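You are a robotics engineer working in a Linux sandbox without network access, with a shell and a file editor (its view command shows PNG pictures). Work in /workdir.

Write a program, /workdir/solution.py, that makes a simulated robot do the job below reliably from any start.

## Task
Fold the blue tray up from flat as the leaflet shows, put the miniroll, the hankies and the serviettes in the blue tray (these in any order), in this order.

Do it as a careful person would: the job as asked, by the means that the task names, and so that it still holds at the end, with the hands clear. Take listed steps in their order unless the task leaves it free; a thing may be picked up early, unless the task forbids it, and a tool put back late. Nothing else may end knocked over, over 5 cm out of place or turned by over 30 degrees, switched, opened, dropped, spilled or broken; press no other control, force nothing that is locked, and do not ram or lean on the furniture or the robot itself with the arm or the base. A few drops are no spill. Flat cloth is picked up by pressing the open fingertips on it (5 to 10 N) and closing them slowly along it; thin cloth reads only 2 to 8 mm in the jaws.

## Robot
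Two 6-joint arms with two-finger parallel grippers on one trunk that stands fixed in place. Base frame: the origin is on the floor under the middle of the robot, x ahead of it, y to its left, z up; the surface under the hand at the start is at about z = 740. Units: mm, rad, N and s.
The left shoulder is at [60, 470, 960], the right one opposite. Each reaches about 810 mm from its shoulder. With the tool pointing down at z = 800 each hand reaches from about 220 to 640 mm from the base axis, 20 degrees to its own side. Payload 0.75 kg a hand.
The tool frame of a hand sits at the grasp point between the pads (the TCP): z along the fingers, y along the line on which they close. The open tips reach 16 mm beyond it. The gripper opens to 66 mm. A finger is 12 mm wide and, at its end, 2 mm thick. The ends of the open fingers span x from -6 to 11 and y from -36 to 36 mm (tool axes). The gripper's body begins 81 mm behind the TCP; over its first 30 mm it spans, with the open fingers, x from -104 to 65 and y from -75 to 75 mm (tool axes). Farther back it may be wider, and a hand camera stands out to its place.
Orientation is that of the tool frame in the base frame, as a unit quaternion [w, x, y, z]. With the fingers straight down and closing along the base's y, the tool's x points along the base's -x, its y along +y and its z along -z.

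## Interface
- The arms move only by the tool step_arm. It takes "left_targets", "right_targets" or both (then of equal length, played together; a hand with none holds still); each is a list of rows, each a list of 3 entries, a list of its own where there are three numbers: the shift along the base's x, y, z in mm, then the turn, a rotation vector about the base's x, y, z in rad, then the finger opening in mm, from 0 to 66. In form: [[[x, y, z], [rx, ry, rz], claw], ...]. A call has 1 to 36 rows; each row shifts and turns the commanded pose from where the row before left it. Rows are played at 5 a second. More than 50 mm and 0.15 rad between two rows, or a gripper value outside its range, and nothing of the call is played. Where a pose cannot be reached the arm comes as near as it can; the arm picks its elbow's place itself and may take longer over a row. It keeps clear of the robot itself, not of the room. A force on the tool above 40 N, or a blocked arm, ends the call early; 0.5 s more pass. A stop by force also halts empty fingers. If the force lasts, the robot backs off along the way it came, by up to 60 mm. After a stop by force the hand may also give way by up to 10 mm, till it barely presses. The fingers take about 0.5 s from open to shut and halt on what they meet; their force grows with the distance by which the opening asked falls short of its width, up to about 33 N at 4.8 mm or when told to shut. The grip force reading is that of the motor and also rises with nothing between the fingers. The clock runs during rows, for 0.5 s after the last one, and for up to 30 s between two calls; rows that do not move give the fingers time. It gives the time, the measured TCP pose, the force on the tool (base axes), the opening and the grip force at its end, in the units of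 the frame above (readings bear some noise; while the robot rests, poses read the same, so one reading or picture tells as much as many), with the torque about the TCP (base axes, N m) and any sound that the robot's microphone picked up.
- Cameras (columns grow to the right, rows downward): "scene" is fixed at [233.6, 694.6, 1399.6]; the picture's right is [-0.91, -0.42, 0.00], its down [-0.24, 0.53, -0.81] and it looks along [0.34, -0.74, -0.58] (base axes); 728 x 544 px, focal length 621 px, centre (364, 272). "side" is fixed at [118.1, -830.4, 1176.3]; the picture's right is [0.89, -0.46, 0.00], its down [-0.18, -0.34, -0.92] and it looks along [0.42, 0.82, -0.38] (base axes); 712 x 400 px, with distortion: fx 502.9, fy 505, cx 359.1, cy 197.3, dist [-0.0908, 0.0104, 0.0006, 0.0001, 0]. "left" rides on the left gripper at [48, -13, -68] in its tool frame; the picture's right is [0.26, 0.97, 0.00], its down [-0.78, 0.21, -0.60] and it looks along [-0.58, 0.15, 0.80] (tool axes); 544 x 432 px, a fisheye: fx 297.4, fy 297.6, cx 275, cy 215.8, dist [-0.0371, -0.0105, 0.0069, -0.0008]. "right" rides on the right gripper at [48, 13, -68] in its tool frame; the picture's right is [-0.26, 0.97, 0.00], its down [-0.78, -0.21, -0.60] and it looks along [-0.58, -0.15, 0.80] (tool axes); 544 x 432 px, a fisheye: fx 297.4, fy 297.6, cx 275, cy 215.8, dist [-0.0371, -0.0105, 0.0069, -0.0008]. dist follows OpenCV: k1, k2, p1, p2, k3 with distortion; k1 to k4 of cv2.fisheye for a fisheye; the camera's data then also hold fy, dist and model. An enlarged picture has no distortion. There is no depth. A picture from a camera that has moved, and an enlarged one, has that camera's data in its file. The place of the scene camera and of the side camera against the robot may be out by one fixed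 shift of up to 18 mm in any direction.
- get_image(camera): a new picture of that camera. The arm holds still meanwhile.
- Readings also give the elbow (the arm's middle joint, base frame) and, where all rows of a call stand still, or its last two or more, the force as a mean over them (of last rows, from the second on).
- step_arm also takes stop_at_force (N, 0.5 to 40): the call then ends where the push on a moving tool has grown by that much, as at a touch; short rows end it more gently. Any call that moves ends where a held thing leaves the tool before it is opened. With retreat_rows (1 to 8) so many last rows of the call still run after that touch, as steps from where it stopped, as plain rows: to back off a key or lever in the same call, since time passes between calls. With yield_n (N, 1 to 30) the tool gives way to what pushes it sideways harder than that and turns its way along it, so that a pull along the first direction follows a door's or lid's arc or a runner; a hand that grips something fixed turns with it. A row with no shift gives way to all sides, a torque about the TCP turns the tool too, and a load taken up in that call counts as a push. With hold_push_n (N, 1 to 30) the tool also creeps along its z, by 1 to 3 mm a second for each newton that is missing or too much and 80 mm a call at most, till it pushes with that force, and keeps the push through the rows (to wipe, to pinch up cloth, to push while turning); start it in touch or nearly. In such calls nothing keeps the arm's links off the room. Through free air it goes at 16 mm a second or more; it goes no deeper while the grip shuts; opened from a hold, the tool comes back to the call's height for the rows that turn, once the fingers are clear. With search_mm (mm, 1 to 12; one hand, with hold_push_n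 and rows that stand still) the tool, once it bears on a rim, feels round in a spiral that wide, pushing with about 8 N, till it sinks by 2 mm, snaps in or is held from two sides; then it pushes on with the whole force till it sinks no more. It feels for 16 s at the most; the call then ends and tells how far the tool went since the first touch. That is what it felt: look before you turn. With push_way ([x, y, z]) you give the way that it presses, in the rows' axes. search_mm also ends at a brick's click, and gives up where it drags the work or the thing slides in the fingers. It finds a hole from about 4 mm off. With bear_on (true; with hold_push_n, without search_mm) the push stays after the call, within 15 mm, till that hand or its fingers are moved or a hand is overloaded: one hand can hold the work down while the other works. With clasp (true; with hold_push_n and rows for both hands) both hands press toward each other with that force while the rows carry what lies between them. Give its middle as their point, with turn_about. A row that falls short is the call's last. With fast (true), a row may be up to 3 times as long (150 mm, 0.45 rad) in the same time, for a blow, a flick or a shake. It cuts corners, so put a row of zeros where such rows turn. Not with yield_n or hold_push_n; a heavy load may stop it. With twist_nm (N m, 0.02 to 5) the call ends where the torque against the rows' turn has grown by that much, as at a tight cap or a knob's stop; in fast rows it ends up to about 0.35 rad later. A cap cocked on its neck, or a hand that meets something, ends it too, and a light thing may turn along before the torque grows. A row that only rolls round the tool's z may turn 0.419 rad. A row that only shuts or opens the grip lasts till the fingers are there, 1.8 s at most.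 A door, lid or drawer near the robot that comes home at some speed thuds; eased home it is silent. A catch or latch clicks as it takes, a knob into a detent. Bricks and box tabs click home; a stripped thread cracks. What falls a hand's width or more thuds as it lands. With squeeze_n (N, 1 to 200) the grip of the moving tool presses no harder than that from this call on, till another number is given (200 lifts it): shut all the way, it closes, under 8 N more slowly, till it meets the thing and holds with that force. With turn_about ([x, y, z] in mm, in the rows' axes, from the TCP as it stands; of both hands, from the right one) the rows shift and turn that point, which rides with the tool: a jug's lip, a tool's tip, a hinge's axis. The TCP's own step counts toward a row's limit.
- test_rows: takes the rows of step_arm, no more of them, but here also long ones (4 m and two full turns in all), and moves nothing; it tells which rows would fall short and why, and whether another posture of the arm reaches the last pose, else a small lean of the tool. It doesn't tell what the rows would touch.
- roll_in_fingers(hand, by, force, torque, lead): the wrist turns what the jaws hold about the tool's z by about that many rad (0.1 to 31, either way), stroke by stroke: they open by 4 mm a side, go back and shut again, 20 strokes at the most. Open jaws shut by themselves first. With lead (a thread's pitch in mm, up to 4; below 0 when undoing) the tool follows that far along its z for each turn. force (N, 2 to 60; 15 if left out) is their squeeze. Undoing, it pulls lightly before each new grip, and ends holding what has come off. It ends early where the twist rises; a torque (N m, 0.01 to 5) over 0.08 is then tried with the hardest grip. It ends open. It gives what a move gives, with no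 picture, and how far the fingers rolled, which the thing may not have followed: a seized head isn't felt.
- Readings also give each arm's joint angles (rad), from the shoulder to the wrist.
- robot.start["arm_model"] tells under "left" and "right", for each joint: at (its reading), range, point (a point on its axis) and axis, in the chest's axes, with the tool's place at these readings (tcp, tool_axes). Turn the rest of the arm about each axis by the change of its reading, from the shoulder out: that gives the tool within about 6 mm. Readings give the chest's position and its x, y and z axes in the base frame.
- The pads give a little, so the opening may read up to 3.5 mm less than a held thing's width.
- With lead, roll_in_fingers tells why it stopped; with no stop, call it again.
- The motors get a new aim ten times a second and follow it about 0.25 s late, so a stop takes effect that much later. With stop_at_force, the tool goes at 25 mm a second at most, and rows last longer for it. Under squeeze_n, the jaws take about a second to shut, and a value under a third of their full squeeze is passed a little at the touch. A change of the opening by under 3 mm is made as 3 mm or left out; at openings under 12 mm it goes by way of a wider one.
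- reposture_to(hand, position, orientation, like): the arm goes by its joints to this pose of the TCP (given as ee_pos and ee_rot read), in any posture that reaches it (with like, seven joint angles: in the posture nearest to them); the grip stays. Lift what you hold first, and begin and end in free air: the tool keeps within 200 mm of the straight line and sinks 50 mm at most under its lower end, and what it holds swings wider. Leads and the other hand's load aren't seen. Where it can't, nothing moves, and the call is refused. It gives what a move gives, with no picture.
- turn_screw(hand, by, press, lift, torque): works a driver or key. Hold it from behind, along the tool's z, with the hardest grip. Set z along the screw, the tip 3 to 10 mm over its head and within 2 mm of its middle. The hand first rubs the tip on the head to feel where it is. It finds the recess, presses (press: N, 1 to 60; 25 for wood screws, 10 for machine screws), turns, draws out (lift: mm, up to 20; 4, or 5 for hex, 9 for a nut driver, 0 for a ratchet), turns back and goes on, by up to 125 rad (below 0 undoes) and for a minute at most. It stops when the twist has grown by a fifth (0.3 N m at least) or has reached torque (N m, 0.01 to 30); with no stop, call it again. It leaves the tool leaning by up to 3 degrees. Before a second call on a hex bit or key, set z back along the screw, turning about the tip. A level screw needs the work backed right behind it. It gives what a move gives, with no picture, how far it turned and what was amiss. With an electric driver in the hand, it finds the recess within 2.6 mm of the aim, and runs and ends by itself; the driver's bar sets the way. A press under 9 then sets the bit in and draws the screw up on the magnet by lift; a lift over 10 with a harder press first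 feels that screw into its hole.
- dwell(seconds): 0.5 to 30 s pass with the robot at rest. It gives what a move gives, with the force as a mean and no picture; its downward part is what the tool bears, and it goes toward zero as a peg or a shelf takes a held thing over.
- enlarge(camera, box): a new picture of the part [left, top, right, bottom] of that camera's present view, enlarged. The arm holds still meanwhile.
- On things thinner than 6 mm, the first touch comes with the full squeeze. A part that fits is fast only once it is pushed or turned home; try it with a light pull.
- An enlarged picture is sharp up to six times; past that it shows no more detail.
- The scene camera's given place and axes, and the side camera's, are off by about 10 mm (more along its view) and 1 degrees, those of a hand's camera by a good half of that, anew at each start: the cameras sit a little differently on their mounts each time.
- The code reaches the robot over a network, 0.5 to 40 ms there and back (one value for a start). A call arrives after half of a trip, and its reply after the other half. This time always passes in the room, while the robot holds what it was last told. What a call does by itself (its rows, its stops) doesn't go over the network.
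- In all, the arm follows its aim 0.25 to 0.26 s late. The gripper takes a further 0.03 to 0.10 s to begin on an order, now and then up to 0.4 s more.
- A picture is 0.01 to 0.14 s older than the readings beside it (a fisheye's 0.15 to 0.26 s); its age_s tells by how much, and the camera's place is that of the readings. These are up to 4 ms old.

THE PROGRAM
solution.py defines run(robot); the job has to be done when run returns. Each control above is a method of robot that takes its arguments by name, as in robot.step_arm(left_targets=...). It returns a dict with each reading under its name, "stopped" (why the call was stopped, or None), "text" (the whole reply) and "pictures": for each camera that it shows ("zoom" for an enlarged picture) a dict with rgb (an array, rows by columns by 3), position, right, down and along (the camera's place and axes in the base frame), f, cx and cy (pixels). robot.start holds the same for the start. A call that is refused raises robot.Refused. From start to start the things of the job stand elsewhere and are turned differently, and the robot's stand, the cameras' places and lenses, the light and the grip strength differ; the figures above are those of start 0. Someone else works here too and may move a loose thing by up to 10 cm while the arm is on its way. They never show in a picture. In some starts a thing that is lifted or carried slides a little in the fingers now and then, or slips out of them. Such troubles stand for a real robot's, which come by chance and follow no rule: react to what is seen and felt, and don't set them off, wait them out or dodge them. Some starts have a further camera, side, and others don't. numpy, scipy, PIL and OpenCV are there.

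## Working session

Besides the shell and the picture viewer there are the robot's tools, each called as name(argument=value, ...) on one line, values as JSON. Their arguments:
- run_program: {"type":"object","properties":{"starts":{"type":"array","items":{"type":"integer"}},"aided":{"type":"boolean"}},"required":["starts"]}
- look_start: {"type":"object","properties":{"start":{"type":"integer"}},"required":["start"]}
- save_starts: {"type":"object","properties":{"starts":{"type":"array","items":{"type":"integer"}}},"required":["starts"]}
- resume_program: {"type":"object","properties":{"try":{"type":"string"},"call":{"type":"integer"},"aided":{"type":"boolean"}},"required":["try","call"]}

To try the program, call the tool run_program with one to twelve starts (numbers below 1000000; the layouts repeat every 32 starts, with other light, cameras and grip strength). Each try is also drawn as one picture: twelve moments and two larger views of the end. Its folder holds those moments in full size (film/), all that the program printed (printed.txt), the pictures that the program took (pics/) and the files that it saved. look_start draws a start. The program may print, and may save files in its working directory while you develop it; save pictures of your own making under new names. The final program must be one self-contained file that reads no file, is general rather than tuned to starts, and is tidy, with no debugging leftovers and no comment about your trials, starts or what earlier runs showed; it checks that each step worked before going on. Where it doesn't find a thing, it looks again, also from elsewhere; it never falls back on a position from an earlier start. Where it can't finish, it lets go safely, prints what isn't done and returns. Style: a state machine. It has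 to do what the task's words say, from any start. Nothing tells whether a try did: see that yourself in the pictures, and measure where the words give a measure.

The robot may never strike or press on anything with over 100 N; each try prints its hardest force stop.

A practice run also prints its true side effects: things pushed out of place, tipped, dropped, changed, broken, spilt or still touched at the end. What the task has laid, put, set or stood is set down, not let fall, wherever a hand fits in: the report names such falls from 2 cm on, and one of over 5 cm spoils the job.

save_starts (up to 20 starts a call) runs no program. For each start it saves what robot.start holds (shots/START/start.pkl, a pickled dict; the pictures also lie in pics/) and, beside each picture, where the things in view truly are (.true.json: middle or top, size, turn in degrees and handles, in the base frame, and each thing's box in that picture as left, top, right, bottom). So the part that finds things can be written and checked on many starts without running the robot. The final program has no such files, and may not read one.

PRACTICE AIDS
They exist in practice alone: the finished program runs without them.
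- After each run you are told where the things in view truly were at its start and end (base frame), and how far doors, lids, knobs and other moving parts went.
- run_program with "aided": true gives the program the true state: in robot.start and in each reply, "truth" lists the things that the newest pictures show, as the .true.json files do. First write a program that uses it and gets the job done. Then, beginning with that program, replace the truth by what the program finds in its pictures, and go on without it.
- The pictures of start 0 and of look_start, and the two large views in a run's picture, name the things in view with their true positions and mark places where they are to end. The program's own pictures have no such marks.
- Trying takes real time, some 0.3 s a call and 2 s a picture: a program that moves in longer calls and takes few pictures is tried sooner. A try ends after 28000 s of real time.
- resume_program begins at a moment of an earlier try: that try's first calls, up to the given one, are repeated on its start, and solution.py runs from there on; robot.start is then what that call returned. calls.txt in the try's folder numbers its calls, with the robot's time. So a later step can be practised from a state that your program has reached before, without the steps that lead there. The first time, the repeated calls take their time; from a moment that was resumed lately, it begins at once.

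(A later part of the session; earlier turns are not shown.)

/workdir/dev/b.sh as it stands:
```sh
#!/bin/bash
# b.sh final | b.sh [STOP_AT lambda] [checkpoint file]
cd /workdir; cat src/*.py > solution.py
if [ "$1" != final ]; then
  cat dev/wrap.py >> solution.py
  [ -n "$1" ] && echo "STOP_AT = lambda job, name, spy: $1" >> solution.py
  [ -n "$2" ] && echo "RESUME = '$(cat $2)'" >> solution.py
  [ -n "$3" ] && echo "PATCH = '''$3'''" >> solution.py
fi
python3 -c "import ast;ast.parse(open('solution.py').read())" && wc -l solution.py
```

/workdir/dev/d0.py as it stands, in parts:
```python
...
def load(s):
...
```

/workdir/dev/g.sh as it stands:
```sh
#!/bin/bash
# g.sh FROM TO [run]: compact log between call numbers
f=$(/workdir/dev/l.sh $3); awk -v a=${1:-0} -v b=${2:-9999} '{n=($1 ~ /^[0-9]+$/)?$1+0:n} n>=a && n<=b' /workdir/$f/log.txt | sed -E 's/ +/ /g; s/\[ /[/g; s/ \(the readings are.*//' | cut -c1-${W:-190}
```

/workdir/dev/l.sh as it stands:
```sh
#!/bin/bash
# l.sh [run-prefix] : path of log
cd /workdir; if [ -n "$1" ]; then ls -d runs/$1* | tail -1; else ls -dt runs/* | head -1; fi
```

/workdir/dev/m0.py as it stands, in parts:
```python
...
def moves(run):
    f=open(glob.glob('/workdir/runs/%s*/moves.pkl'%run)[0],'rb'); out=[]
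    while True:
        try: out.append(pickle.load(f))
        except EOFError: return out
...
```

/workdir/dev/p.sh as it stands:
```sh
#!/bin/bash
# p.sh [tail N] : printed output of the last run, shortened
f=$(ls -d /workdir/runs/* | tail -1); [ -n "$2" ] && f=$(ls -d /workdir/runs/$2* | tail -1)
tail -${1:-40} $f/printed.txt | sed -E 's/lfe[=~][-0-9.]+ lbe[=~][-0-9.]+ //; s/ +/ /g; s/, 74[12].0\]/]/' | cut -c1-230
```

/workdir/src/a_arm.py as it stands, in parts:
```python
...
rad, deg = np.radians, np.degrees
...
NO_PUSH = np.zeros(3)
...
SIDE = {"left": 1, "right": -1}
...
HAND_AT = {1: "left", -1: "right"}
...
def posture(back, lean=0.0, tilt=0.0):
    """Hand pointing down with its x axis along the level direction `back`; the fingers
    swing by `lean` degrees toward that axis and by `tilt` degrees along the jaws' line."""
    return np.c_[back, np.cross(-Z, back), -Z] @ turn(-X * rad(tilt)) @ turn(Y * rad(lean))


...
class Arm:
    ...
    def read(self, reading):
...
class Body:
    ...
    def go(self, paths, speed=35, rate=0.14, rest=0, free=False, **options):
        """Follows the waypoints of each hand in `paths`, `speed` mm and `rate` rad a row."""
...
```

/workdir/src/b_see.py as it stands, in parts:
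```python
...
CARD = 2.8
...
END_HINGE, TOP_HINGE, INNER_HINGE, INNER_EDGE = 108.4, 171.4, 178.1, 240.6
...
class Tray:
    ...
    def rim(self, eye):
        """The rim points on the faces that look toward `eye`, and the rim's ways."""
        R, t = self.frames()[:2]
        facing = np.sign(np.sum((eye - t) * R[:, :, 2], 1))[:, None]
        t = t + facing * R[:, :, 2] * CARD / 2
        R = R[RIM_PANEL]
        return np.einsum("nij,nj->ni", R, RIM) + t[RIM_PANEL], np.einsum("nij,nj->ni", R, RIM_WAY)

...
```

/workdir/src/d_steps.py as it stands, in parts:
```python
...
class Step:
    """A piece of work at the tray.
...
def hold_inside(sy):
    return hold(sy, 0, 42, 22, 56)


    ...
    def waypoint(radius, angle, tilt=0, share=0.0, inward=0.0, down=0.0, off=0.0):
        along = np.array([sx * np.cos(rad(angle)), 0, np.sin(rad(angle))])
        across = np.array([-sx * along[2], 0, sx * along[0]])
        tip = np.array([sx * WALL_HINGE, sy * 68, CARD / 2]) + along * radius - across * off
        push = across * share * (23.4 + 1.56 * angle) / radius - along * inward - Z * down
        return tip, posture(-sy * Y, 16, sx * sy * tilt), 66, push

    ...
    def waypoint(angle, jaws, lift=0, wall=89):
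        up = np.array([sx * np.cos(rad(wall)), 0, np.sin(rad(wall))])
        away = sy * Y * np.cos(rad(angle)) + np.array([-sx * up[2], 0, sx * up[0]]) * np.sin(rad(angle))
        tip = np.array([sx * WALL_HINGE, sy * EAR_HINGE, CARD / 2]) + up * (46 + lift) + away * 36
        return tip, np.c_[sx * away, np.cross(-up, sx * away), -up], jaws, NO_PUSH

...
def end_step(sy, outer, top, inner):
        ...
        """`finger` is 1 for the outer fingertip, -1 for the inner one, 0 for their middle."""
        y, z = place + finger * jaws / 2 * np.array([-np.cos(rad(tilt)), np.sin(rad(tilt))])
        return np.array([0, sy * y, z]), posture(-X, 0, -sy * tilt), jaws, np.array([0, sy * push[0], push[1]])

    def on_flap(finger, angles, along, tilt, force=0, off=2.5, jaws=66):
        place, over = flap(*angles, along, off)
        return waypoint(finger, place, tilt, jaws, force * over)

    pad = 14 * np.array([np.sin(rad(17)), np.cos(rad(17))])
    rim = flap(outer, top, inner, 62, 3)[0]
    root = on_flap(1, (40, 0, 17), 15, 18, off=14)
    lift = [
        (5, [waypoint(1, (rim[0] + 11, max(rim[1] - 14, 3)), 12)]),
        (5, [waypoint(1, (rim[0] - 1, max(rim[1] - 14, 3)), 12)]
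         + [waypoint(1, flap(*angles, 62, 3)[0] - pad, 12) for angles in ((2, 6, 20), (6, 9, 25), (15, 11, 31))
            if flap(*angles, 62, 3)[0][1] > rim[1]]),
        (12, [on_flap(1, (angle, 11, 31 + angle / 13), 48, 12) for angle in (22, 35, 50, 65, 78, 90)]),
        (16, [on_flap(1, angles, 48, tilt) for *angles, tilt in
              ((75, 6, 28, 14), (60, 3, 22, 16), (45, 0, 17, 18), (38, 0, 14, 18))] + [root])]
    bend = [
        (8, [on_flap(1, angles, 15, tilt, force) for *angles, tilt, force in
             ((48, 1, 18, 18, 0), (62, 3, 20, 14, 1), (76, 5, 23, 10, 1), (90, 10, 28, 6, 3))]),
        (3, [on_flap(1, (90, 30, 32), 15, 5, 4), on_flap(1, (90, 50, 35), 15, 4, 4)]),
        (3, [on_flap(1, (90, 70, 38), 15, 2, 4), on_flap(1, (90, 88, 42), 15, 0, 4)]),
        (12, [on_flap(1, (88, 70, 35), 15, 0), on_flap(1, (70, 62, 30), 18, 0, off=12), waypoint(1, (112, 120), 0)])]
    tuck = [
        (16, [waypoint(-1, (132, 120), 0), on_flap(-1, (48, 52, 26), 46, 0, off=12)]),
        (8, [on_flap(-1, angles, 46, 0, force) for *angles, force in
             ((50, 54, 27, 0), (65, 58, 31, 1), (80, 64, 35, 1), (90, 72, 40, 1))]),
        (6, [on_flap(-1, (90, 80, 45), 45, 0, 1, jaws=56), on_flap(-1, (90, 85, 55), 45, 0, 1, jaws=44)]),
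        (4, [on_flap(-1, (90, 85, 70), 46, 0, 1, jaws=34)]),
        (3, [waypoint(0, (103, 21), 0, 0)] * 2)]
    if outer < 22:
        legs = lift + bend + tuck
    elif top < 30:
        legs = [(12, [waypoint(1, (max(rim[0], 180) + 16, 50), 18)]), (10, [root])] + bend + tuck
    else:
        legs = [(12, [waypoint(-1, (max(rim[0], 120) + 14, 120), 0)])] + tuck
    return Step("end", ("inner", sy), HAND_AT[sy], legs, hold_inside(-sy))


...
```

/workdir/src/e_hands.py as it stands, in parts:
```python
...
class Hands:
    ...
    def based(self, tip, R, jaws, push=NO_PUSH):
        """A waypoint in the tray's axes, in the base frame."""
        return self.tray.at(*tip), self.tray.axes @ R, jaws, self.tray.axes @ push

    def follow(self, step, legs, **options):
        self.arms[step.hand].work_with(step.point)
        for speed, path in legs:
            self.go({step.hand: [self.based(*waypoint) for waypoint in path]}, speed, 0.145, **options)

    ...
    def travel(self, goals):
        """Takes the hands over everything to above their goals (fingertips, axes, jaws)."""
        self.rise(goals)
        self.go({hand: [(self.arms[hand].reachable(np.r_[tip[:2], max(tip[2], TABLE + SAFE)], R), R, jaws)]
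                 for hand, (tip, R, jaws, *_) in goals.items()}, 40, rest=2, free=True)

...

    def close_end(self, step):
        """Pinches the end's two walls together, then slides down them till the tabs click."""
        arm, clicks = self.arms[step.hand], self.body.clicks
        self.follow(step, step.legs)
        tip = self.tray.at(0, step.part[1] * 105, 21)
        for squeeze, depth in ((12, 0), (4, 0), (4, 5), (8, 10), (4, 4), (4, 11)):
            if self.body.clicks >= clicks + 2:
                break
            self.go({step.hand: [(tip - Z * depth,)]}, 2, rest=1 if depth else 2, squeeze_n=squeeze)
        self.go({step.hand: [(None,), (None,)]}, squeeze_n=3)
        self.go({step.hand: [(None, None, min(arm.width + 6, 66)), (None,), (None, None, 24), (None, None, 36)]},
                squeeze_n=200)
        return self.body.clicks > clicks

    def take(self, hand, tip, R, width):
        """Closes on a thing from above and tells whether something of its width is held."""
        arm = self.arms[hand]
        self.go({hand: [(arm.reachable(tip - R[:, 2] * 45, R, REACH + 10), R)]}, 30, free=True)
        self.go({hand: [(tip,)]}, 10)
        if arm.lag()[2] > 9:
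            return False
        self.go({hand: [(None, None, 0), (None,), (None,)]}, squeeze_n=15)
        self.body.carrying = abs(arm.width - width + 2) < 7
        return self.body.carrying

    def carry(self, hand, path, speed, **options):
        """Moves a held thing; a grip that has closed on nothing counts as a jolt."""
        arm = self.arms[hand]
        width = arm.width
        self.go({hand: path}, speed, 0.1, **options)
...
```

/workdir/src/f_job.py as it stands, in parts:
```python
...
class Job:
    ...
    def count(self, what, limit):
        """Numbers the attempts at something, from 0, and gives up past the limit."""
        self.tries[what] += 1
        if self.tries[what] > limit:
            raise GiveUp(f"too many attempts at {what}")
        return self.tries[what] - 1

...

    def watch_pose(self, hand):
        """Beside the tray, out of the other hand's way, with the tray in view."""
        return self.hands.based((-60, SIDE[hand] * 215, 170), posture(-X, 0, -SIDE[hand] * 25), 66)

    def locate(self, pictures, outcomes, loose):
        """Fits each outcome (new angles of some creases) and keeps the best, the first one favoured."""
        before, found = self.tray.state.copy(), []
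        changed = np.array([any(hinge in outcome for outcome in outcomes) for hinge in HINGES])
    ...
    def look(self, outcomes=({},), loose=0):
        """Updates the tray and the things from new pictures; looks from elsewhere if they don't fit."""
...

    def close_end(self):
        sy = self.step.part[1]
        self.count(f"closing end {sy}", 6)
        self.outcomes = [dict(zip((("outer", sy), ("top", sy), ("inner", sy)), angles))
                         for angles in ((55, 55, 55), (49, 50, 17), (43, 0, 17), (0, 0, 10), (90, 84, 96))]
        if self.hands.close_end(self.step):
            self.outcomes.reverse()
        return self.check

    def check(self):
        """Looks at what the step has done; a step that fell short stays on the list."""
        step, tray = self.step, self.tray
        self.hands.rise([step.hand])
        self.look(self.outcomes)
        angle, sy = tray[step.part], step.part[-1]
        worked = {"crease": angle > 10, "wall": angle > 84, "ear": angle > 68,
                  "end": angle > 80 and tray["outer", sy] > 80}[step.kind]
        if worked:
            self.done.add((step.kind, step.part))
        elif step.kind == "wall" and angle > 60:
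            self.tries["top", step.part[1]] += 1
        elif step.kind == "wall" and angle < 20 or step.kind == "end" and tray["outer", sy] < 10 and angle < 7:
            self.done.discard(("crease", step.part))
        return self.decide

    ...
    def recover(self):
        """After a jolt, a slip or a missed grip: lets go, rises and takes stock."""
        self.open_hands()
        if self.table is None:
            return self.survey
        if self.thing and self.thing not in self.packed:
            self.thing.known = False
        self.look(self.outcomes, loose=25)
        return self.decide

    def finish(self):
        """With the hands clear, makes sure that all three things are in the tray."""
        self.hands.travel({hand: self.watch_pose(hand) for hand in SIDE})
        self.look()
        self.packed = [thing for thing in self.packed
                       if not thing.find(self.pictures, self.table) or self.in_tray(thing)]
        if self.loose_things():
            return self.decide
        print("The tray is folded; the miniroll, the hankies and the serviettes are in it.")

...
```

```bash
cd /workdir; W=230 dev/g.sh 255 310 052; dev/p.sh 40 2>/dev/null | head -5; grep -n -A14 "^.*G1" runs/045*/printed.txt | cut -c1-260 | head -40
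```

```text
 256 t338 press r[-1.5 -42.3 33.3] lag[-1.5 -0.3 2.2] r0.3 F[1 1 3] q0.2 w56.2
 257 t340 press r[-0.0 -41.9 3.4] lag[-0.0 0.1 3.3] r0.2 F[-8 -8 28] q0.2 w55.8 p8
 258 t341 descend l[83.9 140.4 73.8] lag[0.6 2.4 2.3] r0.3 F[1 0 3] q0.2 w43.6
 259 t342 descend l[84.0 139.8 54.1] lag[0.7 1.7 -0.5] r0.2 F[-1 2 3] q0.2 w43.6
259 t342 w136 STATE fold_ear 
 260 t343 fold_ear l[84.5 138.5 46.4] lag[1.2 0.4 -0.1] r0.2 F[1 -1 3] q0.2 w43.6 fw=89 bw=88 lfe=91 lbe=-22 liw=16 rfe=89 rbe=91 riw=14
 261 t344 fold_ear l[74.5 141.0 43.0] lag[-0.3 0.8 -4.3] r0.4 F[11 -10 -1] q0.2 w1.8 fw=89 bw=89 lfe=91 lbe=-11 liw=16 rfe=89 rbe=91 riw=14
 262 t349 fold_ear l[56.3 74.1 44.1] lag[-2.3 4.0 -3.4] r3.8 F[-12 18 4] q0.5 w2.9 fw=89 bw=84 lfe=91 lbe=158 liw=16 rfe=89 rbe=91 riw=14
 264 t358 fold_ear l[32.9 103.5 81.8] lag[1.0 -1.5 -1.2] r0.2 F[1 -1 -5] q0.2 w24.1 fw=89 bw=87 lfe=91 lbe=92 liw=16 rfe=89 rbe=91 riw=14
264 t358 w168 STATE check 
 265 t359 rise l[33.5 102.6 134.7] lag[1.5 -2.4 -0.3] r0.4 F[1 -2 -5] q0.2 w24.1
 SEE tray [388.2 -21.3 4.4] err [2.2 0.7 1.4] fw=89/89 bw=87/88 lfe=91/90 lbe=92/92 low=0/2 liw=16/14 rfe=89/93 rbe=91/92 row=0/2 riw=14/13 agree [(97, 0), (43, 0), (0, 0)] | h[1 -2] | s[-2 -1] | m[1 1]
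268 t359 w174 STATE decide 
268 t359 w174 STATE approach ('end', ('inner', 1), 'left') 
 269 t361 travel l[0.9 214.7 133.8] lag[0.9 -2.6 -1.2] r0.3 F[7 -6 -2] q0.2 w65.9
 270 t362 descend l[-0.8 217.2 35.3] lag[-0.8 -0.1 0.2] r0.1 F[2 -2 3] q0.2 w65.9
 271 t363 descend l[-0.1 217.1 18.2] lag[-0.1 -0.1 0.1] r0.2 F[1 0 2] q0.3 w65.9
271 t363 w181 STATE close_end 
 272 t364 close_end l[-0.3 218.7 9.7] lag[-0.3 1.4 -0.4] r0.4 F[0 0 3] q0.2 w65.9 fw=89 bw=87 lfe=91 lbe=92 liw=16 rfe=89 rbe=91 riw=14
 273 t368 close_end l[0.2 178.1 62.4] lag[0.2 2.9 -2.1] r0.7 F[1 1 -6] q0.2 w65.9 fw=89 bw=87 lfe=91 lbe=92 low=12 lwt=10 liw=33 rfe=89 rbe=91 riw=14
 274 t372 close_end l[1.9 43.0 113.3] lag[1.9 2.7 2.0] r0.3 F[-6 10 1] q0.1 w65.9 fw=89 bw=87 lfe=91 lbe=92 low=90 lwt=10 liw=33 rfe=89 rbe=91 riw=14
 275 t375 close_end l[1.2 151.2 61.2] lag[1.2 0.8 -0.2] r0.4 F[-5 5 2] q0.2 w65.9 fw=89 bw=87 lfe=91 lbe=92 low=42 liw=18 rfe=89 rbe=91 riw=14
 276 t378 close_end l[-0.3 67.1 85.7] lag[-0.3 -0.0 -2.1] r0.6 F[-6 12 2] q0.1 w65.9 p3 fw=89 bw=87 lfe=91 lbe=92 low=90 lwt=9 liw=27 rfe=89 rbe=91 riw=14
 277 t380 close_end l[-0.6 56.5 72.3] lag[-0.6 0.8 -2.5] r0.3 F[-5 7 6] q0.1 w65.9 p4 fw=89 bw=87 lfe=91 lbe=92 low=90 lwt=51 liw=37 rfe=89 rbe=91 riw=14
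 278 t382 close_end l[-0.5 59.9 58.3] lag[-0.5 4.3 1.4] r1.4 F[-8 7 12] q0.2 w65.9 p4 fw=89 bw=87 lfe=91 lbe=92 low=87 lwt=88 liw=38 rfe=89 rbe=91 riw=14
 279 t384 close_end l[1.2 81.6 120.5] lag[1.2 2.6 0.5] r0.4 F[1 -1 -5] q0.2 w65.9 fw=89 bw=87 lfe=91 lbe=90 low=48 lwt=45 liw=18 rfe=89 rbe=91 riw=14
 280 t386 close_end l[1.6 165.5 101.0] lag[1.6 0.5 1.9] r0.4 F[1 -1 3] q0.2 w65.9 fw=89 bw=87 lfe=91 lbe=90 low=49 lwt=47 liw=19 rfe=89 rbe=91 riw=14
 281 t390 close_end l[0.5 93.3 51.3] lag[0.5 1.8 -0.2] r0.6 F[-5 8 4] q0.3 w65.9 p1 fw=89 bw=87 lfe=91 lbe=90 low=90 lwt=81 liw=29 rfe=89 rbe=91 riw=14
 282 t391 close_end l[0.7 93.9 32.7] lag[0.7 1.0 0.6] r0.5 F[1 -3 4] q0.1 w44.6 p1 fw=89 bw=87 lfe=90 lbe=89 low=88 lwt=95 liw=42 rfe=89 rbe=91 riw=14
 283 t392 close_end l[0.2 98.0 25.1] lag[0.2 1.0 0.8] r0.8 F[2 -4 5] q0.2 w33.8 p1 fw=89 bw=87 lfe=90 lbe=90 low=89 lwt=98 liw=54 rfe=89 rbe=91 riw=14
 284 t393 close_end l[0.4 101.6 25.5] lag[0.4 -1.4 4.5] r0.9 F[5 -7 -1] q0.2 w16.6 fw=89 bw=87 lfe=90 lbe=90 low=89 lwt=80 liw=88 rfe=89 rbe=91 riw=14
 285 t395 close_end l[0.4 102.0 25.6] lag[0.4 -3.0 4.6] r1.1 F[4 -6 -5] q0.2 w16.6 fw=89 bw=87 lfe=90 lbe=90 low=89 lwt=79 liw=90 rfe=89 rbe=91 riw=14
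 286 t396 close_end l[0.4 102.0 25.7] lag[0.4 -3.0 4.7] r1.1 F[5 -9 -5] q0.2 w16.6 fw=89 bw=87 lfe=90 lbe=90 low=89 lwt=79 liw=91 rfe=89 rbe=91 riw=14
 287 t398 close_end l[0.6 101.7 21.0] lag[0.6 -3.3 5.0] r0.9 F[-2 3 10] q0.1 w17.6 fw=89 bw=87 lfe=90 lbe=90 low=89 lwt=79 liw=91 rfe=89 rbe=91 riw=14
 288 t399 close_end l[1.0 101.4 19.5] lag[1.0 -3.6 8.5] r1.2 F[-1 0 14] q0.3 w17.6 fw=89 bw=87 lfe=90 lbe=90 low=89 lwt=78 liw=91 rfe=89 rbe=91 riw=14
 289 t400 close_end l[0.8 101.9 19.5] lag[0.8 -3.1 2.5] r1.0 F[4 -8 -1] q0.3 w17.6 fw=89 bw=87 lfe=90 lbe=90 low=89 lwt=77 liw=93 rfe=89 rbe=91 riw=14
 290 t402 close_end l[0.8 101.7 15.8] lag[0.8 -3.3 5.8] r1.1 F[-3 3 9] q0.1 w17.6 fw=89 bw=87 lfe=90 lbe=90 low=89 lwt=77 liw=93 rfe=89 rbe=91 riw=14
 291 t403 close_end l[0.8 101.6 15.6] lag[0.8 -3.4 5.6] r1.1 F[-3 2 8] q0.1 w17.6 fw=89 bw=87 lfe=90 lbe=90 low=89 lwt=77 liw=93 rfe=89 rbe=91 riw=14
 292 t405 close_end l[1.0 100.8 15.3] lag[1.0 -4.2 5.3] r1.3 F[-1 1 -1] q0.2 w36.0 fw=89 bw=87 lfe=90 lbe=89 low=88 lwt=76 liw=84 rfe=89 rbe=91 riw=14
292 t405 w250 STATE check 
 293 t407 rise l[-0.9 106.1 135.4] lag[-0.9 1.1 0.4] r0.4 F[1 -1 -5] q0.3 w35.6
 SEE tray [388.6 -18.7 4.5] err [1.6 2.3 1.5] fw=89/89 bw=87/88 lfe=89/90 lbe=89/92 low=50/51 lwt=52/58 liw=55/49 rfe=89/93 rbe=91/92 row=0/2 riw=14/13 agree [(126, 1), (25, 0), (0, 2)] | h[1 -2] | s[-2 -1] | m[1 1]
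296 t407 w256 STATE decide 
296 t407 w256 STATE approach ('end', ('inner', 1), 'left') 
 297 t409 travel l[-1.6 169.1 135.1] lag[-1.6 2.1 0.1] r0.4 F[6 -8 -1] q0.2 w65.9
 298 t410 descend l[-0.3 167.6 146.2] lag[-0.3 0.6 1.2] r0.4 F[0 -1 -5] q0.2 w65.9
 299 t411 descend l[0.8 167.1 127.6] lag[0.8 0.1 -0.4] r0.3 F[1 -1 3] q0.2 w65.9
299 t411 w261 STATE close_end 
 300 t412 close_end l[0.9 167.3 119.8] lag[0.9 0.3 -0.2] r0.3 F[0 0 4] q0.2 w65.9 fw=89 bw=87 lfe=89 lbe=89 low=50 lwt=52 liw=55 rfe=89 rbe=91 riw=14
 301 t413 close_end l[1.5 165.3 99.0] lag[1.5 0.3 -0.1] r0.3 F[0 -1 2] q0.2 w65.9 fw=89 bw=87 lfe=89 lbe=89 low=50 lwt=52 liw=55 rfe=89 rbe=91 riw=14
 302 t416 close_end l[2.3 96.2 57.8] lag[2.3 4.7 6.3] r0.9 F[-10 16 16] q0.7 w65.9 p1 fw=88 bw=87 lfe=90 lbe=89 low=49 lwt=81 liw=36 rfe=89 rbe=91 riw=14
 !! stopped in row 3 (left hand): the force on the tool passed its limit at 40 N
 303 t417 close_end l[3.6 99.2 59.0] lag[0.0 0.0 0.0] r0.0 F[0 -1 8] q0.2 w51.8 fw=88 bw=87 lfe=106 lbe=89 low=52 lwt=86 liw=30 rfe=89 rbe=91 riw=14
303 t417 w270 STATE recover 
 304 t419 open_hands l[3.7 98.3 58.8] lag[0.2 -0.9 -0.1] r0.3 F[4 -6 0] q0.3 w61.6 r[-2.3 -44.8 4.2] lag[0.7 0.4 0.5] r0.2 F[1 2 1] q0.3 w65.9
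 305 t421 rise l[3.5 99.3 131.8] lag[-0.1 0.1 -3.2] r0.3 F[1 0 -4] q0.2 w61.6 r[-3.5 -45.2 131.8] lag[-1.1 -0.3 -3.2] r0.5 F[1 2 -5] q0.1 w65.9
 SEE tray [389.1 -17.4 4.3] err [2.1 4.6 1.3] fw=88/89 bw=87/88 lfe=92/90 lbe=92/92 low=48/55 lwt=52/54 liw=46/57 rfe=89/93 rbe=91/92 row=0/2 riw=14/13 agree [(108, 5), (25, 2), (49, 0)] | h[1 -2] | s[-2 -1] | m[1 1]
308 t421 w279 STATE decide 
308 t421 w279 STATE approach ('end', ('inner', 1), 'left') 
 309 t423 travel r[0.5 -43.9 131.5] lag[0.5 -1.9 -3.5] r0.5 F[-6 -6 1] q0.2 w55.8 l[0.9 166.6 131.2] lag[0.9 -0.4 -3.8] r0.4 F[7 -9 -3] q0.2 w65.9
 SEE tray [389.5 -17.1 4.2] err [2.5 4.9 1.2] fw=88/89 bw=87/88 lfe=92/90 lbe=92/92 low=48/54 lwt=52/54 liw=46/57 rfe=89/93 rbe=91/92 row=0/2 riw=14/13 agree [(84, 5), (16, 0), (45, 1)] | h[1 -2] | s[-2 -1] | m[1 1]
Stopped: the tray is not to be made out. Not done: folding the tray, packing the hankies, packing the serviettes, packing the miniroll.
t 556.7 calls 410 pics 57 {'sliding the tray': 2, "creasing ('wall', 1)": 2, 'closing end 1': 4}
10:G1 t=296 r tip[ -0.1 -95.   28.5] err[-0.1 -2.1 -3.6] F[0.3 2.2 4.6] w44  fw=88.3 bw=88.3 lfe=-23.6 lbe=-33.8 rfe=89.5 rbe=89.5 row=88.7 rwt=98.2 riw=44.7 | [400.0, -38.0, 741.0] -94.0 t0
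11-G2 t=297 r tip[ -0.2 -98.4  21.4] err[-0.2 -1.3 -2.9] F[2.2 3.7 4.5] w34  fw=88.3 bw=88.3 lfe=-23.6 lbe=-33.8 rfe=89.5 rbe=89.5 row=89.0 rwt=98.5 riw=57.8 | [400.0, -38.0, 741.0] -94.0 t0
12-pinch t=298 r tip[   1.1 -104.7   20.5] err[ 1.1 -1.7 -0.5] F[4.6 5.6 1.6] w8  fw=87.9 bw=87.8 lfe=-23.6 lbe=-33.8 rfe=89.7 rbe=89.7 row=90.0 rwt=71.4 riw=108.8 | [401.0, -38.0, 741.0] -93.0 t0
13-sq15 ff18 t=299 r tip[   1.1 -104.7   20.5] err[ 1.1  0.3 -0.5] F[5.5 6.8 1.1] w9  fw=87.9 bw=87.8 lfe=-23.6 lbe=-33.8 rfe=89.6 rbe=89.6 row=90.0 rwt=71.5 riw=108.6 | [401.0, -38.0, 741.0] -93.0 t0
14-sq8 ff8 t=300 r tip[   1.1 -104.7   20.4] err[ 1.1  0.3 -0.6] F[5.1 7.  0.3] w9  fw=87.9 bw=87.8 lfe=-23.6 lbe=-33.8 rfe=89.6 rbe=89.6 row=89.9 rwt=72.5 riw=107.6 | [401.0, -38.0, 741.0] -93.0 t0
15-sq4 ff5 t=301 r tip[   1.1 -104.5   19.9] err[ 1.1  0.5 -1.1] F[5.4 6.6 0.3] w9  fw=87.9 bw=87.8 lfe=-23.6 lbe=-33.8 rfe=89.6 rbe=89.6 row=89.8 rwt=77.2 riw=103.1 | [401.0, -38.0, 741.0] -93.0 t0
16-sq2 ff5 t=302 r tip[   1.1 -104.5   19.9] err[ 1.1  0.5 -1.1] F[ 4.6  5.8 -1.3] w9  fw=87.9 bw=87.8 lfe=-23.6 lbe=-33.8 rfe=89.6 rbe=89.6 row=89.8 rwt=77.2 riw=103.0 | [401.0, -38.0, 741.0] -93.0 t0
17-   !! heard: click, click
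18-drag4 t=304 r tip[   0.4 -104.9   15.3] err[ 0.4  0.1 -0.7] F[-1.4 -0.9  7.2] w9  fw=87.9 bw=87.8 lfe=-23.6 lbe=-33.8 rfe=89.6 rbe=89.6 row=89.7 rwt=80.6 riw=99.7 | [401.0, -38.0, 741.0] -93.0 t0
19-drag8 t=305 r tip[   1.  -104.6   12. ] err[1.  0.4 1. ] F[0.3 1.  8.9] w9  fw=87.9 bw=87.8 lfe=-23.6 lbe=-33.8 rfe=89.6 rbe=89.6 row=89.7 rwt=80.6 riw=99.7 | [401.0, -38.0, 741.0] -93.0 t0
20-drag14 t=306 r tip[   1.1 -104.8    9.7] err[1.1 0.2 3.7] F[-4.5 -4.4 15. ] w9  fw=88.0 bw=87.9 lfe=-23.6 lbe=-33.8 rfe=89.6 rbe=89.6 row=90.0 rwt=80.7 riw=99.7 | [401.0, -38.0, 741.0] -93.0 t0
21-roll5 q[0.59, 0.18, -0.27] t=309 r tip[  -0.1 -105.4    8.8] err[-0.1  1.7 -0.5] F[-7.4 -7.4 14.8] w9  fw=88.0 bw=87.9 lfe=-23.6 lbe=-33.8 rfe=89.9 rbe=89.9 row=90.4 rwt=81.6 riw=98.8 | [400.0, -38.0, 741.0] -94.0 t0
22-roll10 q[2.33, -0.49, -0.29] t=310 r tip[   0.2 -106.7    7.9] err[ 0.2  2.8 -1.3] F[ -7.6 -10.6  11.5] w12  fw=88.0 bw=87.9 lfe=-23.6 lbe=-33.8 rfe=90.0 rbe=90.0 row=90.4 rwt=82.7 riw=97.8 | [400.0, -38.0, 741.0] -94.0 t0
23-roll15 q[2.41, -0.43, -0.26] t=311 r tip[   0.7 -108.7    7.2] err[ 0.7  2.9 -2.4] F[ -7.7 -10.7  11. ] w17  fw=88.1 bw=88.0 lfe=-23.6 lbe=-33.8 rfe=90.0 rbe=90.0 row=90.4 rwt=83.6 riw=96.8 | [401.0, -38.0, 741.0] -93.0 t0
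24-roll20 q[2.57, -0.49, -0.18] t=312 r tip[   1.  -110.9    6.1] err[ 1.   2.5 -4.2] F[ -8.5 -12.1  10.5] w22  fw=88.1 bw=88.0 lfe=-23.6 lbe=-33.8 rfe=90.0 rbe=90.0 row=90.4 rwt=83.9 riw=96.5 | [401.0, -38.0, 741.0] -93.0 t0
```

```bash
cd /workdir; cat dev/t8.py; grep SEE runs/05[012]*/log.txt | sed -E 's/ +/ /g; s/\[ /[/g' | cut -c1-215 | head -24; python3 dev/t8.py 052 268; python3 - <<'E'
import pickle
f=open('runs/052_start128/moves.pkl','rb')
try:
    while 1:
        n,k,r,_=pickle.load(f)
        if 283<=n<=292 or n in(261,262): print(n,r['left_finger_force'],r['left_grip_width'],k.get('squeeze_n'))
except EOFError: pass
E
```

```text
exec(open('dev/d0.py').read())
L=looked(sys.argv[1],int(sys.argv[2])); print(deg(L.tray.state[3:]),deg(L.true.state[3:]),L.a,sep='\n')
Fit(L.tray,L.tray.state.copy(),np.full(15,1e-4),L.pics).run((6,3))
tile([drawim(L.tray,p,620) for p in L.pics],3)
runs/050_start128/log.txt: SEE tray [427.2 -38.0 -2.5] err [-0.8 -0.0 0.5] agree [(66, 0), (45, 0), (43, 0)] | h[1 -2] | s[-2 -1] | m[1 1]
runs/050_start128/log.txt: SEE tray [428.6 -39.9 -2.8] err [-1.4 0.1 0.2] fw=15/14 agree [(92, 0), (3, 0), (43, 0)] | h[1 -2] | s[-2 -1] | m[1 1]
runs/050_start128/log.txt: SEE tray [429.0 -40.0 -2.8] err [-1.0 -0.0 0.2] fw=15/14 riw=15/14 agree [(91, 0), (3, 0), (35, 2)] | h[1 -2] | s[-2 -1] | m[1 1]
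runs/050_start128/log.txt: SEE tray [429.7 -40.9 -2.8] err [-1.3 0.1 0.2] fw=15/14 riw=15/14 agree [(58, 0), (33, 0), (47, 0)] | h[1 -2] | s[-2 -1] | m[1 1]
runs/050_start128/log.txt: SEE tray [430.8 -39.8 -2.6] err [-1.2 0.2 0.4] fw=15/14 liw=16/15 riw=15/14 agree [(63, 0), (28, 0), (5, 0)] | h[1 -2] | s[-2 -1] | m[1 1]
runs/050_start128/log.txt: SEE tray [431.2 -39.5 -2.6] err [-0.8 0.5 0.4] fw=15/14 liw=16/15 riw=15/14 agree [(62, 0), (37, 0), (39, 0)] | h[1 -2] | s[-2 -1] | m[1 1]
runs/050_start128/log.txt: SEE tray [408.9 -29.3 9.6] err [-1.1 -0.3 -0.4] fw=15/14 liw=16/15 riw=15/14 agree [(84, 0), (27, 3), (38, 0)] | h[1 -2] | s[-2 -1] | m[1 1]
runs/050_start128/log.txt: SEE tray [408.6 -29.3 9.5] err [-1.4 -0.3 -0.5] fw=15/14 liw=16/15 riw=15/14 agree [(82, 0), (31, 0), (40, 0)] | h[1 -2] | s[-2 -1] | m[1 1]
runs/050_start128/log.txt: SEE tray [400.2 -32.1 12.7] err [-1.8 -0.1 -0.3] fw=15/14 liw=16/15 riw=15/14 agree [(92, 0), (27, 0), (35, 0)] | h[1 -2] | s[-2 -1] | m[1 1]
runs/050_start128/log.txt: SEE tray [400.2 -32.0 12.7] err [-1.8 0.0 -0.3] fw=15/14 liw=16/15 riw=15/14 agree [(88, 0), (31, 0), (37, 0)] | h[1 -2] | s[-2 -1] | m[1 1]
runs/050_start128/log.txt: SEE tray [396.7 -32.5 15.1] err [-1.3 -0.5 0.1] fw=15/14 liw=16/14 riw=15/14 agree [(92, 0), (27, 2), (35, 0)] | h[1 -2] | s[-2 -1] | m[1 1]
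runs/050_start128/log.txt: SEE tray [396.8 -32.8 15.1] err [-1.2 -0.8 0.1] fw=15/15 liw=16/14 riw=15/13 agree [(63, 0), (41, 0), (39, 0)] | h[1 -2] | s[-2 -1] | m[1 1]
runs/050_start128/log.txt: SEE tray [398.1 -31.2 15.2] err [-0.9 -0.2 0.2] fw=15/15 liw=16/15 riw=15/13 agree [(66, 0), (39, 0), (6, 0)] | h[1 -2] | s[-2 -1] | m[1 1]
runs/050_start128/log.txt: SEE tray [398.3 -30.8 15.2] err [-1.7 -0.8 0.2] fw=15/15 liw=16/15 riw=15/13 agree [(64, 0), (38, 0), (7, 0)] | h[1 -2] | s[-2 -1] | m[1 1]
runs/051_start128/log.txt: SEE tray [431.7 -39.2 -2.6] err [-1.3 -0.2 0.4] fw=15/14 liw=16/15 riw=15/14 agree [(63, 0), (37, 0), (39, 0)] | h[1 -2] | s[-2 -1] | m[1 1]
runs/051_start128/log.txt: SEE tray [415.7 -60.3 -10.7] err [-1.3 -0.3 0.3] fw=15/14 liw=16/15 riw=15/14 agree [(57, 0), (36, 0), (36, 0)] | h[1 -2] | s[-2 -1] | m[1 1]
runs/051_start128/log.txt: SEE tray [415.5 -60.6 -10.8] err [-1.5 -0.6 0.2] fw=15/14 liw=16/15 riw=15/14 agree [(57, 0), (46, 0), (46, 0)] | h[1 -2] | s[-2 -1] | m[1 1]
runs/051_start128/log.txt: SEE tray [414.9 -60.5 -11.3] err [-1.1 0.5 -0.3] fw=15/15 bw=4/5 liw=16/15 riw=14/14 agree [(69, 0), (3, 0), (40, 0)] | h[1 -2] | s[-2 -1] | m[1 1]
runs/051_start128/log.txt: SEE tray [407.3 -61.5 -15.3] err [-1.7 0.5 -0.3] fw=15/15 bw=10/11 liw=16/15 riw=14/14 agree [(69, 0), (3, 0), (38, 0)] | h[1 -2] | s[-2 -1] | m[1 1]
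runs/051_start128/log.txt: SEE tray [408.2 -61.9 -15.2] err [-0.8 1.1 -0.2] fw=15/15 bw=10/11 liw=16/15 riw=14/14 agree [(64, 1), (43, 0), (45, 0)] | h[1 -2] | s[-2 -1] | m[1 1]
runs/051_start128/log.txt: SEE tray [403.9 -64.5 -17.6] err [-1.1 0.5 -0.6] fw=15/14 bw=89/87 lbe=-23/-22 liw=16/15 rbe=-23/-23 riw=14/14 agree [(69, 1), (6, 0), (44, 15)] | h[1 -2] | s[-2 -1] | m[1 1]
runs/051_start128/log.txt: SEE tray [405.6 -66.1 -17.3] err [-1.4 -0.1 -0.3] fw=15/14 bw=89/88 lbe=-23/-23 liw=16/15 rbe=-23/-23 riw=14/14 agree [(83, 0), (44, 0), (39, 0)] | h[1 -2] | s[-2 -1] | m[1 1]
runs/051_start128/log.txt: SEE tray [407.4 -64.8 -18.2] err [-1.6 0.2 -0.2] fw=88/90 bw=89/87 lfe=-18/-20 lbe=-22/-23 liw=16/15 rfe=-18/-17 rbe=-22/-23 riw=14/14 agree [(86, 3), (37, 5), (3, 0)] | h[1 -2] | s[-2 -1]
runs/051_start128/log.txt: SEE tray [408.0 -63.8 -18.1] err [-2.0 1.2 -0.1] fw=88/90 bw=89/87 lfe=-18/-19 lbe=-22/-23 liw=16/15 rfe=-18/-18 rbe=-22/-23 riw=14/14 agree [(101, 2), (27, 5), (49, 1)] | h[1 -2] | s[-2 -
[89.4 93.2 90.0 87.5 92.0 91.6  1.6 -1.0 12.8  1.6 -0.2 14.3]
[ 88.7  89.1  91.1  86.9  90.8  91.8   0.1   0.8  14.4   0.0   1.0  15.6]
([{('ear', 1, 1): 90}, {('ear', 1, 1): -23.737252122105954}, {('ear', 1, 1): 40}],)
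261 24.8 1.8 None
262 25.3 2.9 None
283 0.2 33.8 None
284 25.3 16.6 None
285 11.8 16.6 12
286 6.0 16.6 4
287 5.2 17.6 4
288 7.5 17.6 8
289 4.6 17.6 4
290 3.9 17.6 4
291 4.2 17.6 3
292 0.5 36.0 200
```

View /workdir/my/a.png

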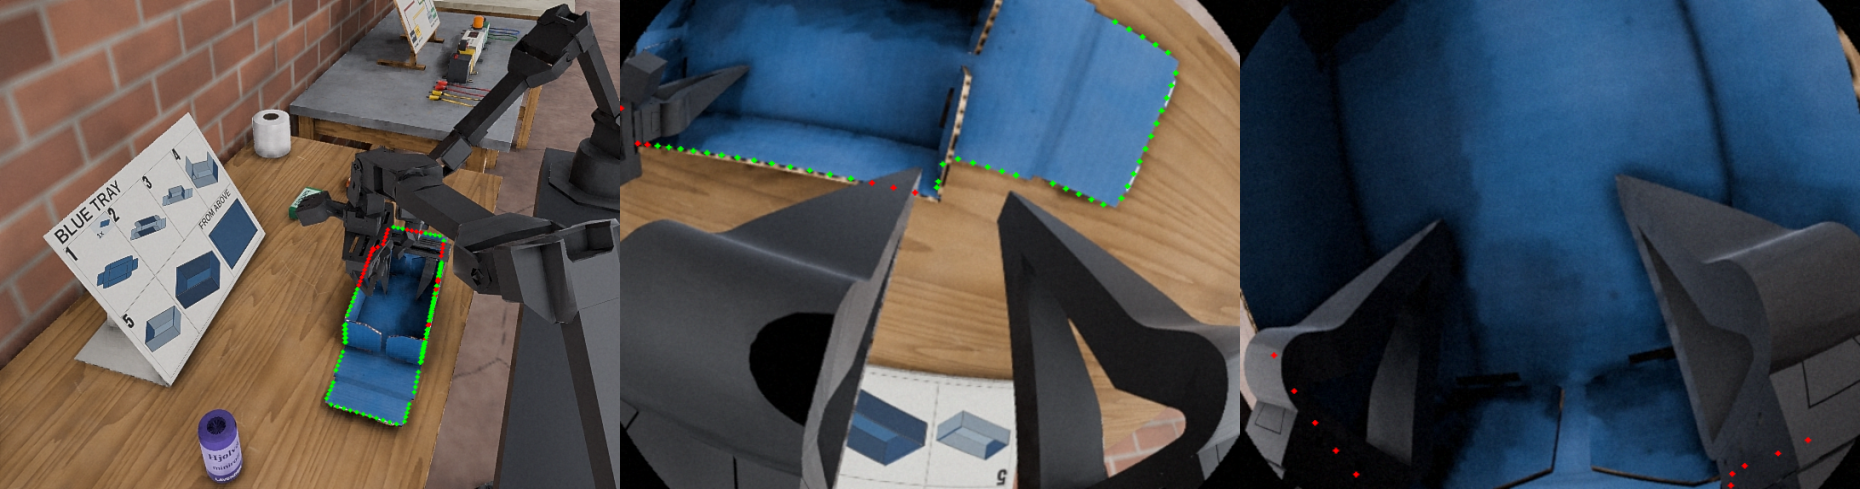

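```bash
cd /workdir; python3 - <<'E'
import re
def sub(f,a,b):
    s=open(f).read(); assert s.count(a)==1,(f,a,s.count(a)); open(f,'w').write(s.replace(a,b))
sub('src/d_steps.py','''    pad = 14 * np.array''','''    def on_outer(angle, along=57, jaws=66):
        way = np.array([np.cos(rad(angle)), np.sin(rad(angle))])
        return waypoint(1, (END_HINGE, CARD / 2) + along * way + 2 * way[::-1] * [1, -1], min(90 - angle, 45), jaws)

    pad = 14 * np.array''')
sub('src/d_steps.py','''    tuck = [
        (16, [waypoint(-1, (132, 120), 0), on_flap(-1, (48, 52, 26), 46, 0, off=12)]),
        (8, [on_flap(-1, angles, 46, 0, force) for *angles, force in
             ((50, 54, 27, 0), (65, 58, 31, 1), (80, 64, 35, 1), (90, 72, 40, 1))]),
        (6,''','''    bring = [
        (16, [waypoint(-1, (132, 120), 0), on_flap(-1, (48, 52, 26), 46, 0, off=12)]),
        (8, [on_flap(-1, angles, 46, 0, force) for *angles, force in
             ((50, 54, 27, 0), (65, 58, 31, 1), (80, 64, 35, 1), (90, 72, 40, 1))])]
    tuck = [
        (6,''')
sub('src/d_steps.py','''        (4, [on_flap(-1, (90, 85, 70), 46, 0, 1, jaws=34)]),
        (3, [waypoint(0, (103, 21), 0, 0)] * 2)]
    if outer < 22:
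        legs = lift + bend + tuck
    elif top < 30:
        legs = [(12, [waypoint(1, (max(rim[0], 180) + 16, 50), 18)]), (10, [root])] + bend + tuck
    else:
        legs = [(12, [waypoint(-1, (max(rim[0], 120) + 14, 120), 0)])] + tuck
    return Step("end", ("inner", sy), HAND_AT[sy], legs, hold_inside(-sy))''','''        (4, [on_flap(-1, (90, 85, 70), 46, 0, 1, jaws=34), waypoint(0, (98, 12), 0, 32, (0, -1))])]
    if outer < 22:
        legs = lift + bend + bring
    elif top < 30:
        legs = [(12, [waypoint(1, (max(rim[0], 180) + 16, 50), 18)]), (10, [root])] + bend + bring
    elif top + inner < 85:
        legs = [(12, [waypoint(-1, (max(rim[0], 120) + 14, 120), 0)])] + bring
    else:
        first = min(outer, 85) - 12
        legs = [(10, [on_outer(first, 80)] + [on_outer(angle) for angle in np.linspace(first, 90, 5)]
                 + [on_outer(90, jaws=56)])]
    return Step("end", ("inner", sy), HAND_AT[sy], legs + tuck, hold_inside(-sy))''')
s=open('src/e_hands.py').read(); a=s.index('    def close_end'); b=s.index('    def take')
s=s[:a]+'''    def close_end(self, step):
        """Pinches the end's two walls together, slides down them and tells whether the tabs clicked.

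        Where the tabs catch on the floor, rocking the hand lifts the inner wall over it.
        """
        arm, clicks, sy = self.arms[step.hand], self.body.clicks, step.part[1]
        astride = lambda height, tilt=0, jaws=0, push=NO_PUSH: self.based(
            np.array([0, sy * 104, height]), posture(-X, 0, -sy * tilt), jaws, push)
        move = lambda *path, **options: self.go({step.hand: path}, **options)

        self.follow(step, step.legs)
        for height in (12, 24):
            if self.body.clicks > clicks:
                break
            move(astride(height, jaws=arm.jaws))if height > 12 else None
            move(astride(height), speed=3, rest=1)
            for _ in range(4):
                if arm.width > 11:
                    move(astride(height, 6), astride(height), rate=0.04)
            for squeeze, depth in ((12, 0), (4, 0), (4, 4), (8, height - 4)):
                if self.body.clicks < clicks + 2:
                    move(astride(height - depth, push=-Z * min(depth, 4)), speed=2, rest=1 + (depth == 0),
                         squeeze_n=squeeze)
            move((None, None, None, NO_PUSH), rest=1, squeeze_n=3)
            move((None, None, max(arm.width + 7, 15)), rest=1, squeeze_n=200)
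        move((None, None, 24), (None, None, 36))
        return self.body.clicks > clicks

'''+s[b:]
s=s.replace('''            move(astride(height, jaws=arm.jaws))if height > 12 else None
''','''            if height > 12:
                move(astride(height, jaws=arm.jaws), speed=4)
''')
open('src/e_hands.py','w').write(s)
sub('src/f_job.py','''        if self.hands.close_end(self.step):
            self.outcomes.reverse()
        return self.check
''','''        if self.hands.close_end(self.step):
            self.outcomes.reverse()
        else:
            self.stand_back()
        return self.check
''')
sub('src/f_job.py','''    def watch_pose(self, hand):
        """Beside the tray, out of the other hand's way, with the tray in view."""
        return self.hands.based((-60, SIDE[hand] * 215, 170), posture(-X, 0, -SIDE[hand] * 25), 66)
''','''    def watch_pose(self, hand):
        """Beside the tray, out of the other hand's way, with the tray in view."""
        return self.hands.based((-60, SIDE[hand] * 215, 170), posture(-X, 0, -SIDE[hand] * 25), 66)

    def stand_back(self):
        self.hands.travel({hand: self.watch_pose(hand) for hand in SIDE})
''')
sub('src/f_job.py','''        self.hands.travel({hand: self.watch_pose(hand) for hand in SIDE})
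        self.look()
        self.packed''','''        self.stand_back()
        self.look()
        self.packed''')
sub('src/f_job.py','''        self.look(self.outcomes)
        angle''','''        self.look(self.outcomes, 0 if self.hands.pressing else 60)
        angle''')
sub('src/f_job.py','''        self.look(self.outcomes, loose=25)
        return self.decide''','''        self.stand_back()
        self.look(self.outcomes, loose=60)
        return self.decide''')
E
dev/b.sh "spy.t>620" runs/052_start128/ck_268.txt
```

```text
1792 solution.py
```

resume_program(try="052_start128", call=268, aided=true)

```text
start 128: the program ran to its end; ended at 561 s after 134 calls; force stops 0; side effects: none; picture: runs/053_start128/film.png
truly, at the start (base frame, mm): blue tray middle [428.0, -38.0, 741.0], turned -93.0 degrees; miniroll middle [532.0, 359.0, 789.0], turned -37.0 degrees; blue tray inside top [432.0, -38.0, 743.0], turned -93.0 degrees; hankies middle [681.0, -272.0, 753.0], turned 89.0 degrees; serviettes middle [589.0, -413.0, 758.0], turned 93.0 degrees; blue tray left front ear middle [338.0, 101.0, 741.0], turned to 0.0 degrees (shut 90.0, open 0.0); blue tray right front ear middle [326.0, -168.0, 741.0], turned to 0.0 degrees (shut 90.0, open 0.0); blue tray right wall top middle [421.0, -212.0, 741.0], turned to 0.0 degrees (shut 90.0, open 0.0); blue tray left outer wall middle [434.0, 102.0, 741.0], turned to 0.0 degrees (shut 90.0, open 0.0); blue tray right inner wall middle [419.0, -247.0, 741.0], turned to 0.0 degrees (shut 90.0, open 0.0); blue tray right outer wall middle [422.0, -178.0, 741.0], turned to 0.0 degrees (shut 90.0, open 0.0); blue tray left wall top middle [436.0, 137.0, 741.0], turned to 0.0 degrees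 (shut 90.0, open 0.0); blue tray left inner wall middle [438.0, 171.0, 741.0], turned to 0.0 degrees (shut 90.0, open 0.0); blue tray front wall middle [330.0, -33.0, 741.0], turned to 0.0 degrees (shut 90.0, open 0.0); blue tray right back ear middle [519.0, -177.0, 741.0], turned to 0.0 degrees (shut 90.0, open 0.0); blue tray left back ear middle [531.0, 93.0, 741.0], turned to 0.0 degrees (shut 90.0, open 0.0)
truly, at the end (base frame, mm): blue tray middle [392.0, -40.0, 741.0], turned -87.0 degrees; miniroll middle [390.0, 24.0, 792.0], turned -78.0 degrees; blue tray inside top [396.0, -40.0, 743.0], turned -87.0 degrees; hankies middle [394.0, -37.0, 756.0], turned 4.0 degrees; serviettes middle [400.0, -107.0, 761.0], turned 10.0 degrees; blue tray right wall top middle [398.0, -145.0, 805.0], turned to 80.3 degrees (shut 90.0, open 0.0); blue tray left wall top middle [385.0, 65.0, 805.0], turned to 81.1 degrees (shut 90.0, open 0.0); blue tray right front ear middle [361.0, -147.0, 772.0], turned to 89.6 degrees (shut 90.0, open 0.0); blue tray left front ear middle [349.0, 63.0, 772.0], turned to 89.6 degrees (shut 90.0, open 0.0); blue tray right outer wall middle [398.0, -148.0, 773.0], turned to 89.6 degrees (shut 90.0, open 0.0); blue tray left outer wall middle [385.0, 68.0, 773.0], turned to 89.6 degrees (shut 90.0, open 0.0); blue tray right inner wall middle [398.0, -141.0, 775.0], turned to 99.0 degrees (shut 90.0, open 0.0); blue tray left inner wall middle [386.0, 61.0, 775.0], turned to 98.2 degrees (shut 90.0, open 0.0); blue tray right back ear middle [435.0, -143.0, 772.0], turned to 89.6 degrees (shut 90.0, open 0.0); blue tray front wall middle [325.0, -44.0, 773.0], turned to 89.3 degrees (shut 90.0, open 0.0); blue tray back wall middle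 [458.0, -36.0, 773.0], turned to 89.3 degrees (shut 90.0, open 0.0)
truly, parts that move: blue tray left front ear turns from 90 (shut) to 0 (open) degrees: 0 at the start, 0 to 91.5 on the way, 89.6 at the end; blue tray right front ear turns from 90 (shut) to 0 (open) degrees: 0 at the start, -17.8 to 153.7 on the way, 89.6 at the end; blue tray right wall top turns from 90 (shut) to 0 (open) degrees: 0 at the start, 0 to 99.6 on the way, 80.3 at the end; blue tray left outer wall turns from 90 (shut) to 0 (open) degrees: 0 at the start, -0.1 to 90.5 on the way, 89.6 at the end; blue tray right inner wall turns from 90 (shut) to 0 (open) degrees: 0 at the start, 0 to 100.7 on the way, 99 at the end; blue tray right outer wall turns from 90 (shut) to 0 (open) degrees: 0 at the start, -0.1 to 90.4 on the way, 89.6 at the end; blue tray left wall top turns from 90 (shut) to 0 (open) degrees: 0 at the start, 0 to 98.3 on the way, 81.1 at the end; blue tray left inner wall turns from 90 (shut) to 0 (open) degrees: 0 at the start, 0 to 110.7 on the way, 98.2 at the end
The tray is folded; the miniroll, the hankies and the serviettes are in it.
t 560.7 calls 402 pics 38 {'sliding the tray': 2, "creasing ('wall', 1)": 2, 'picking up the hankies': 2}
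```

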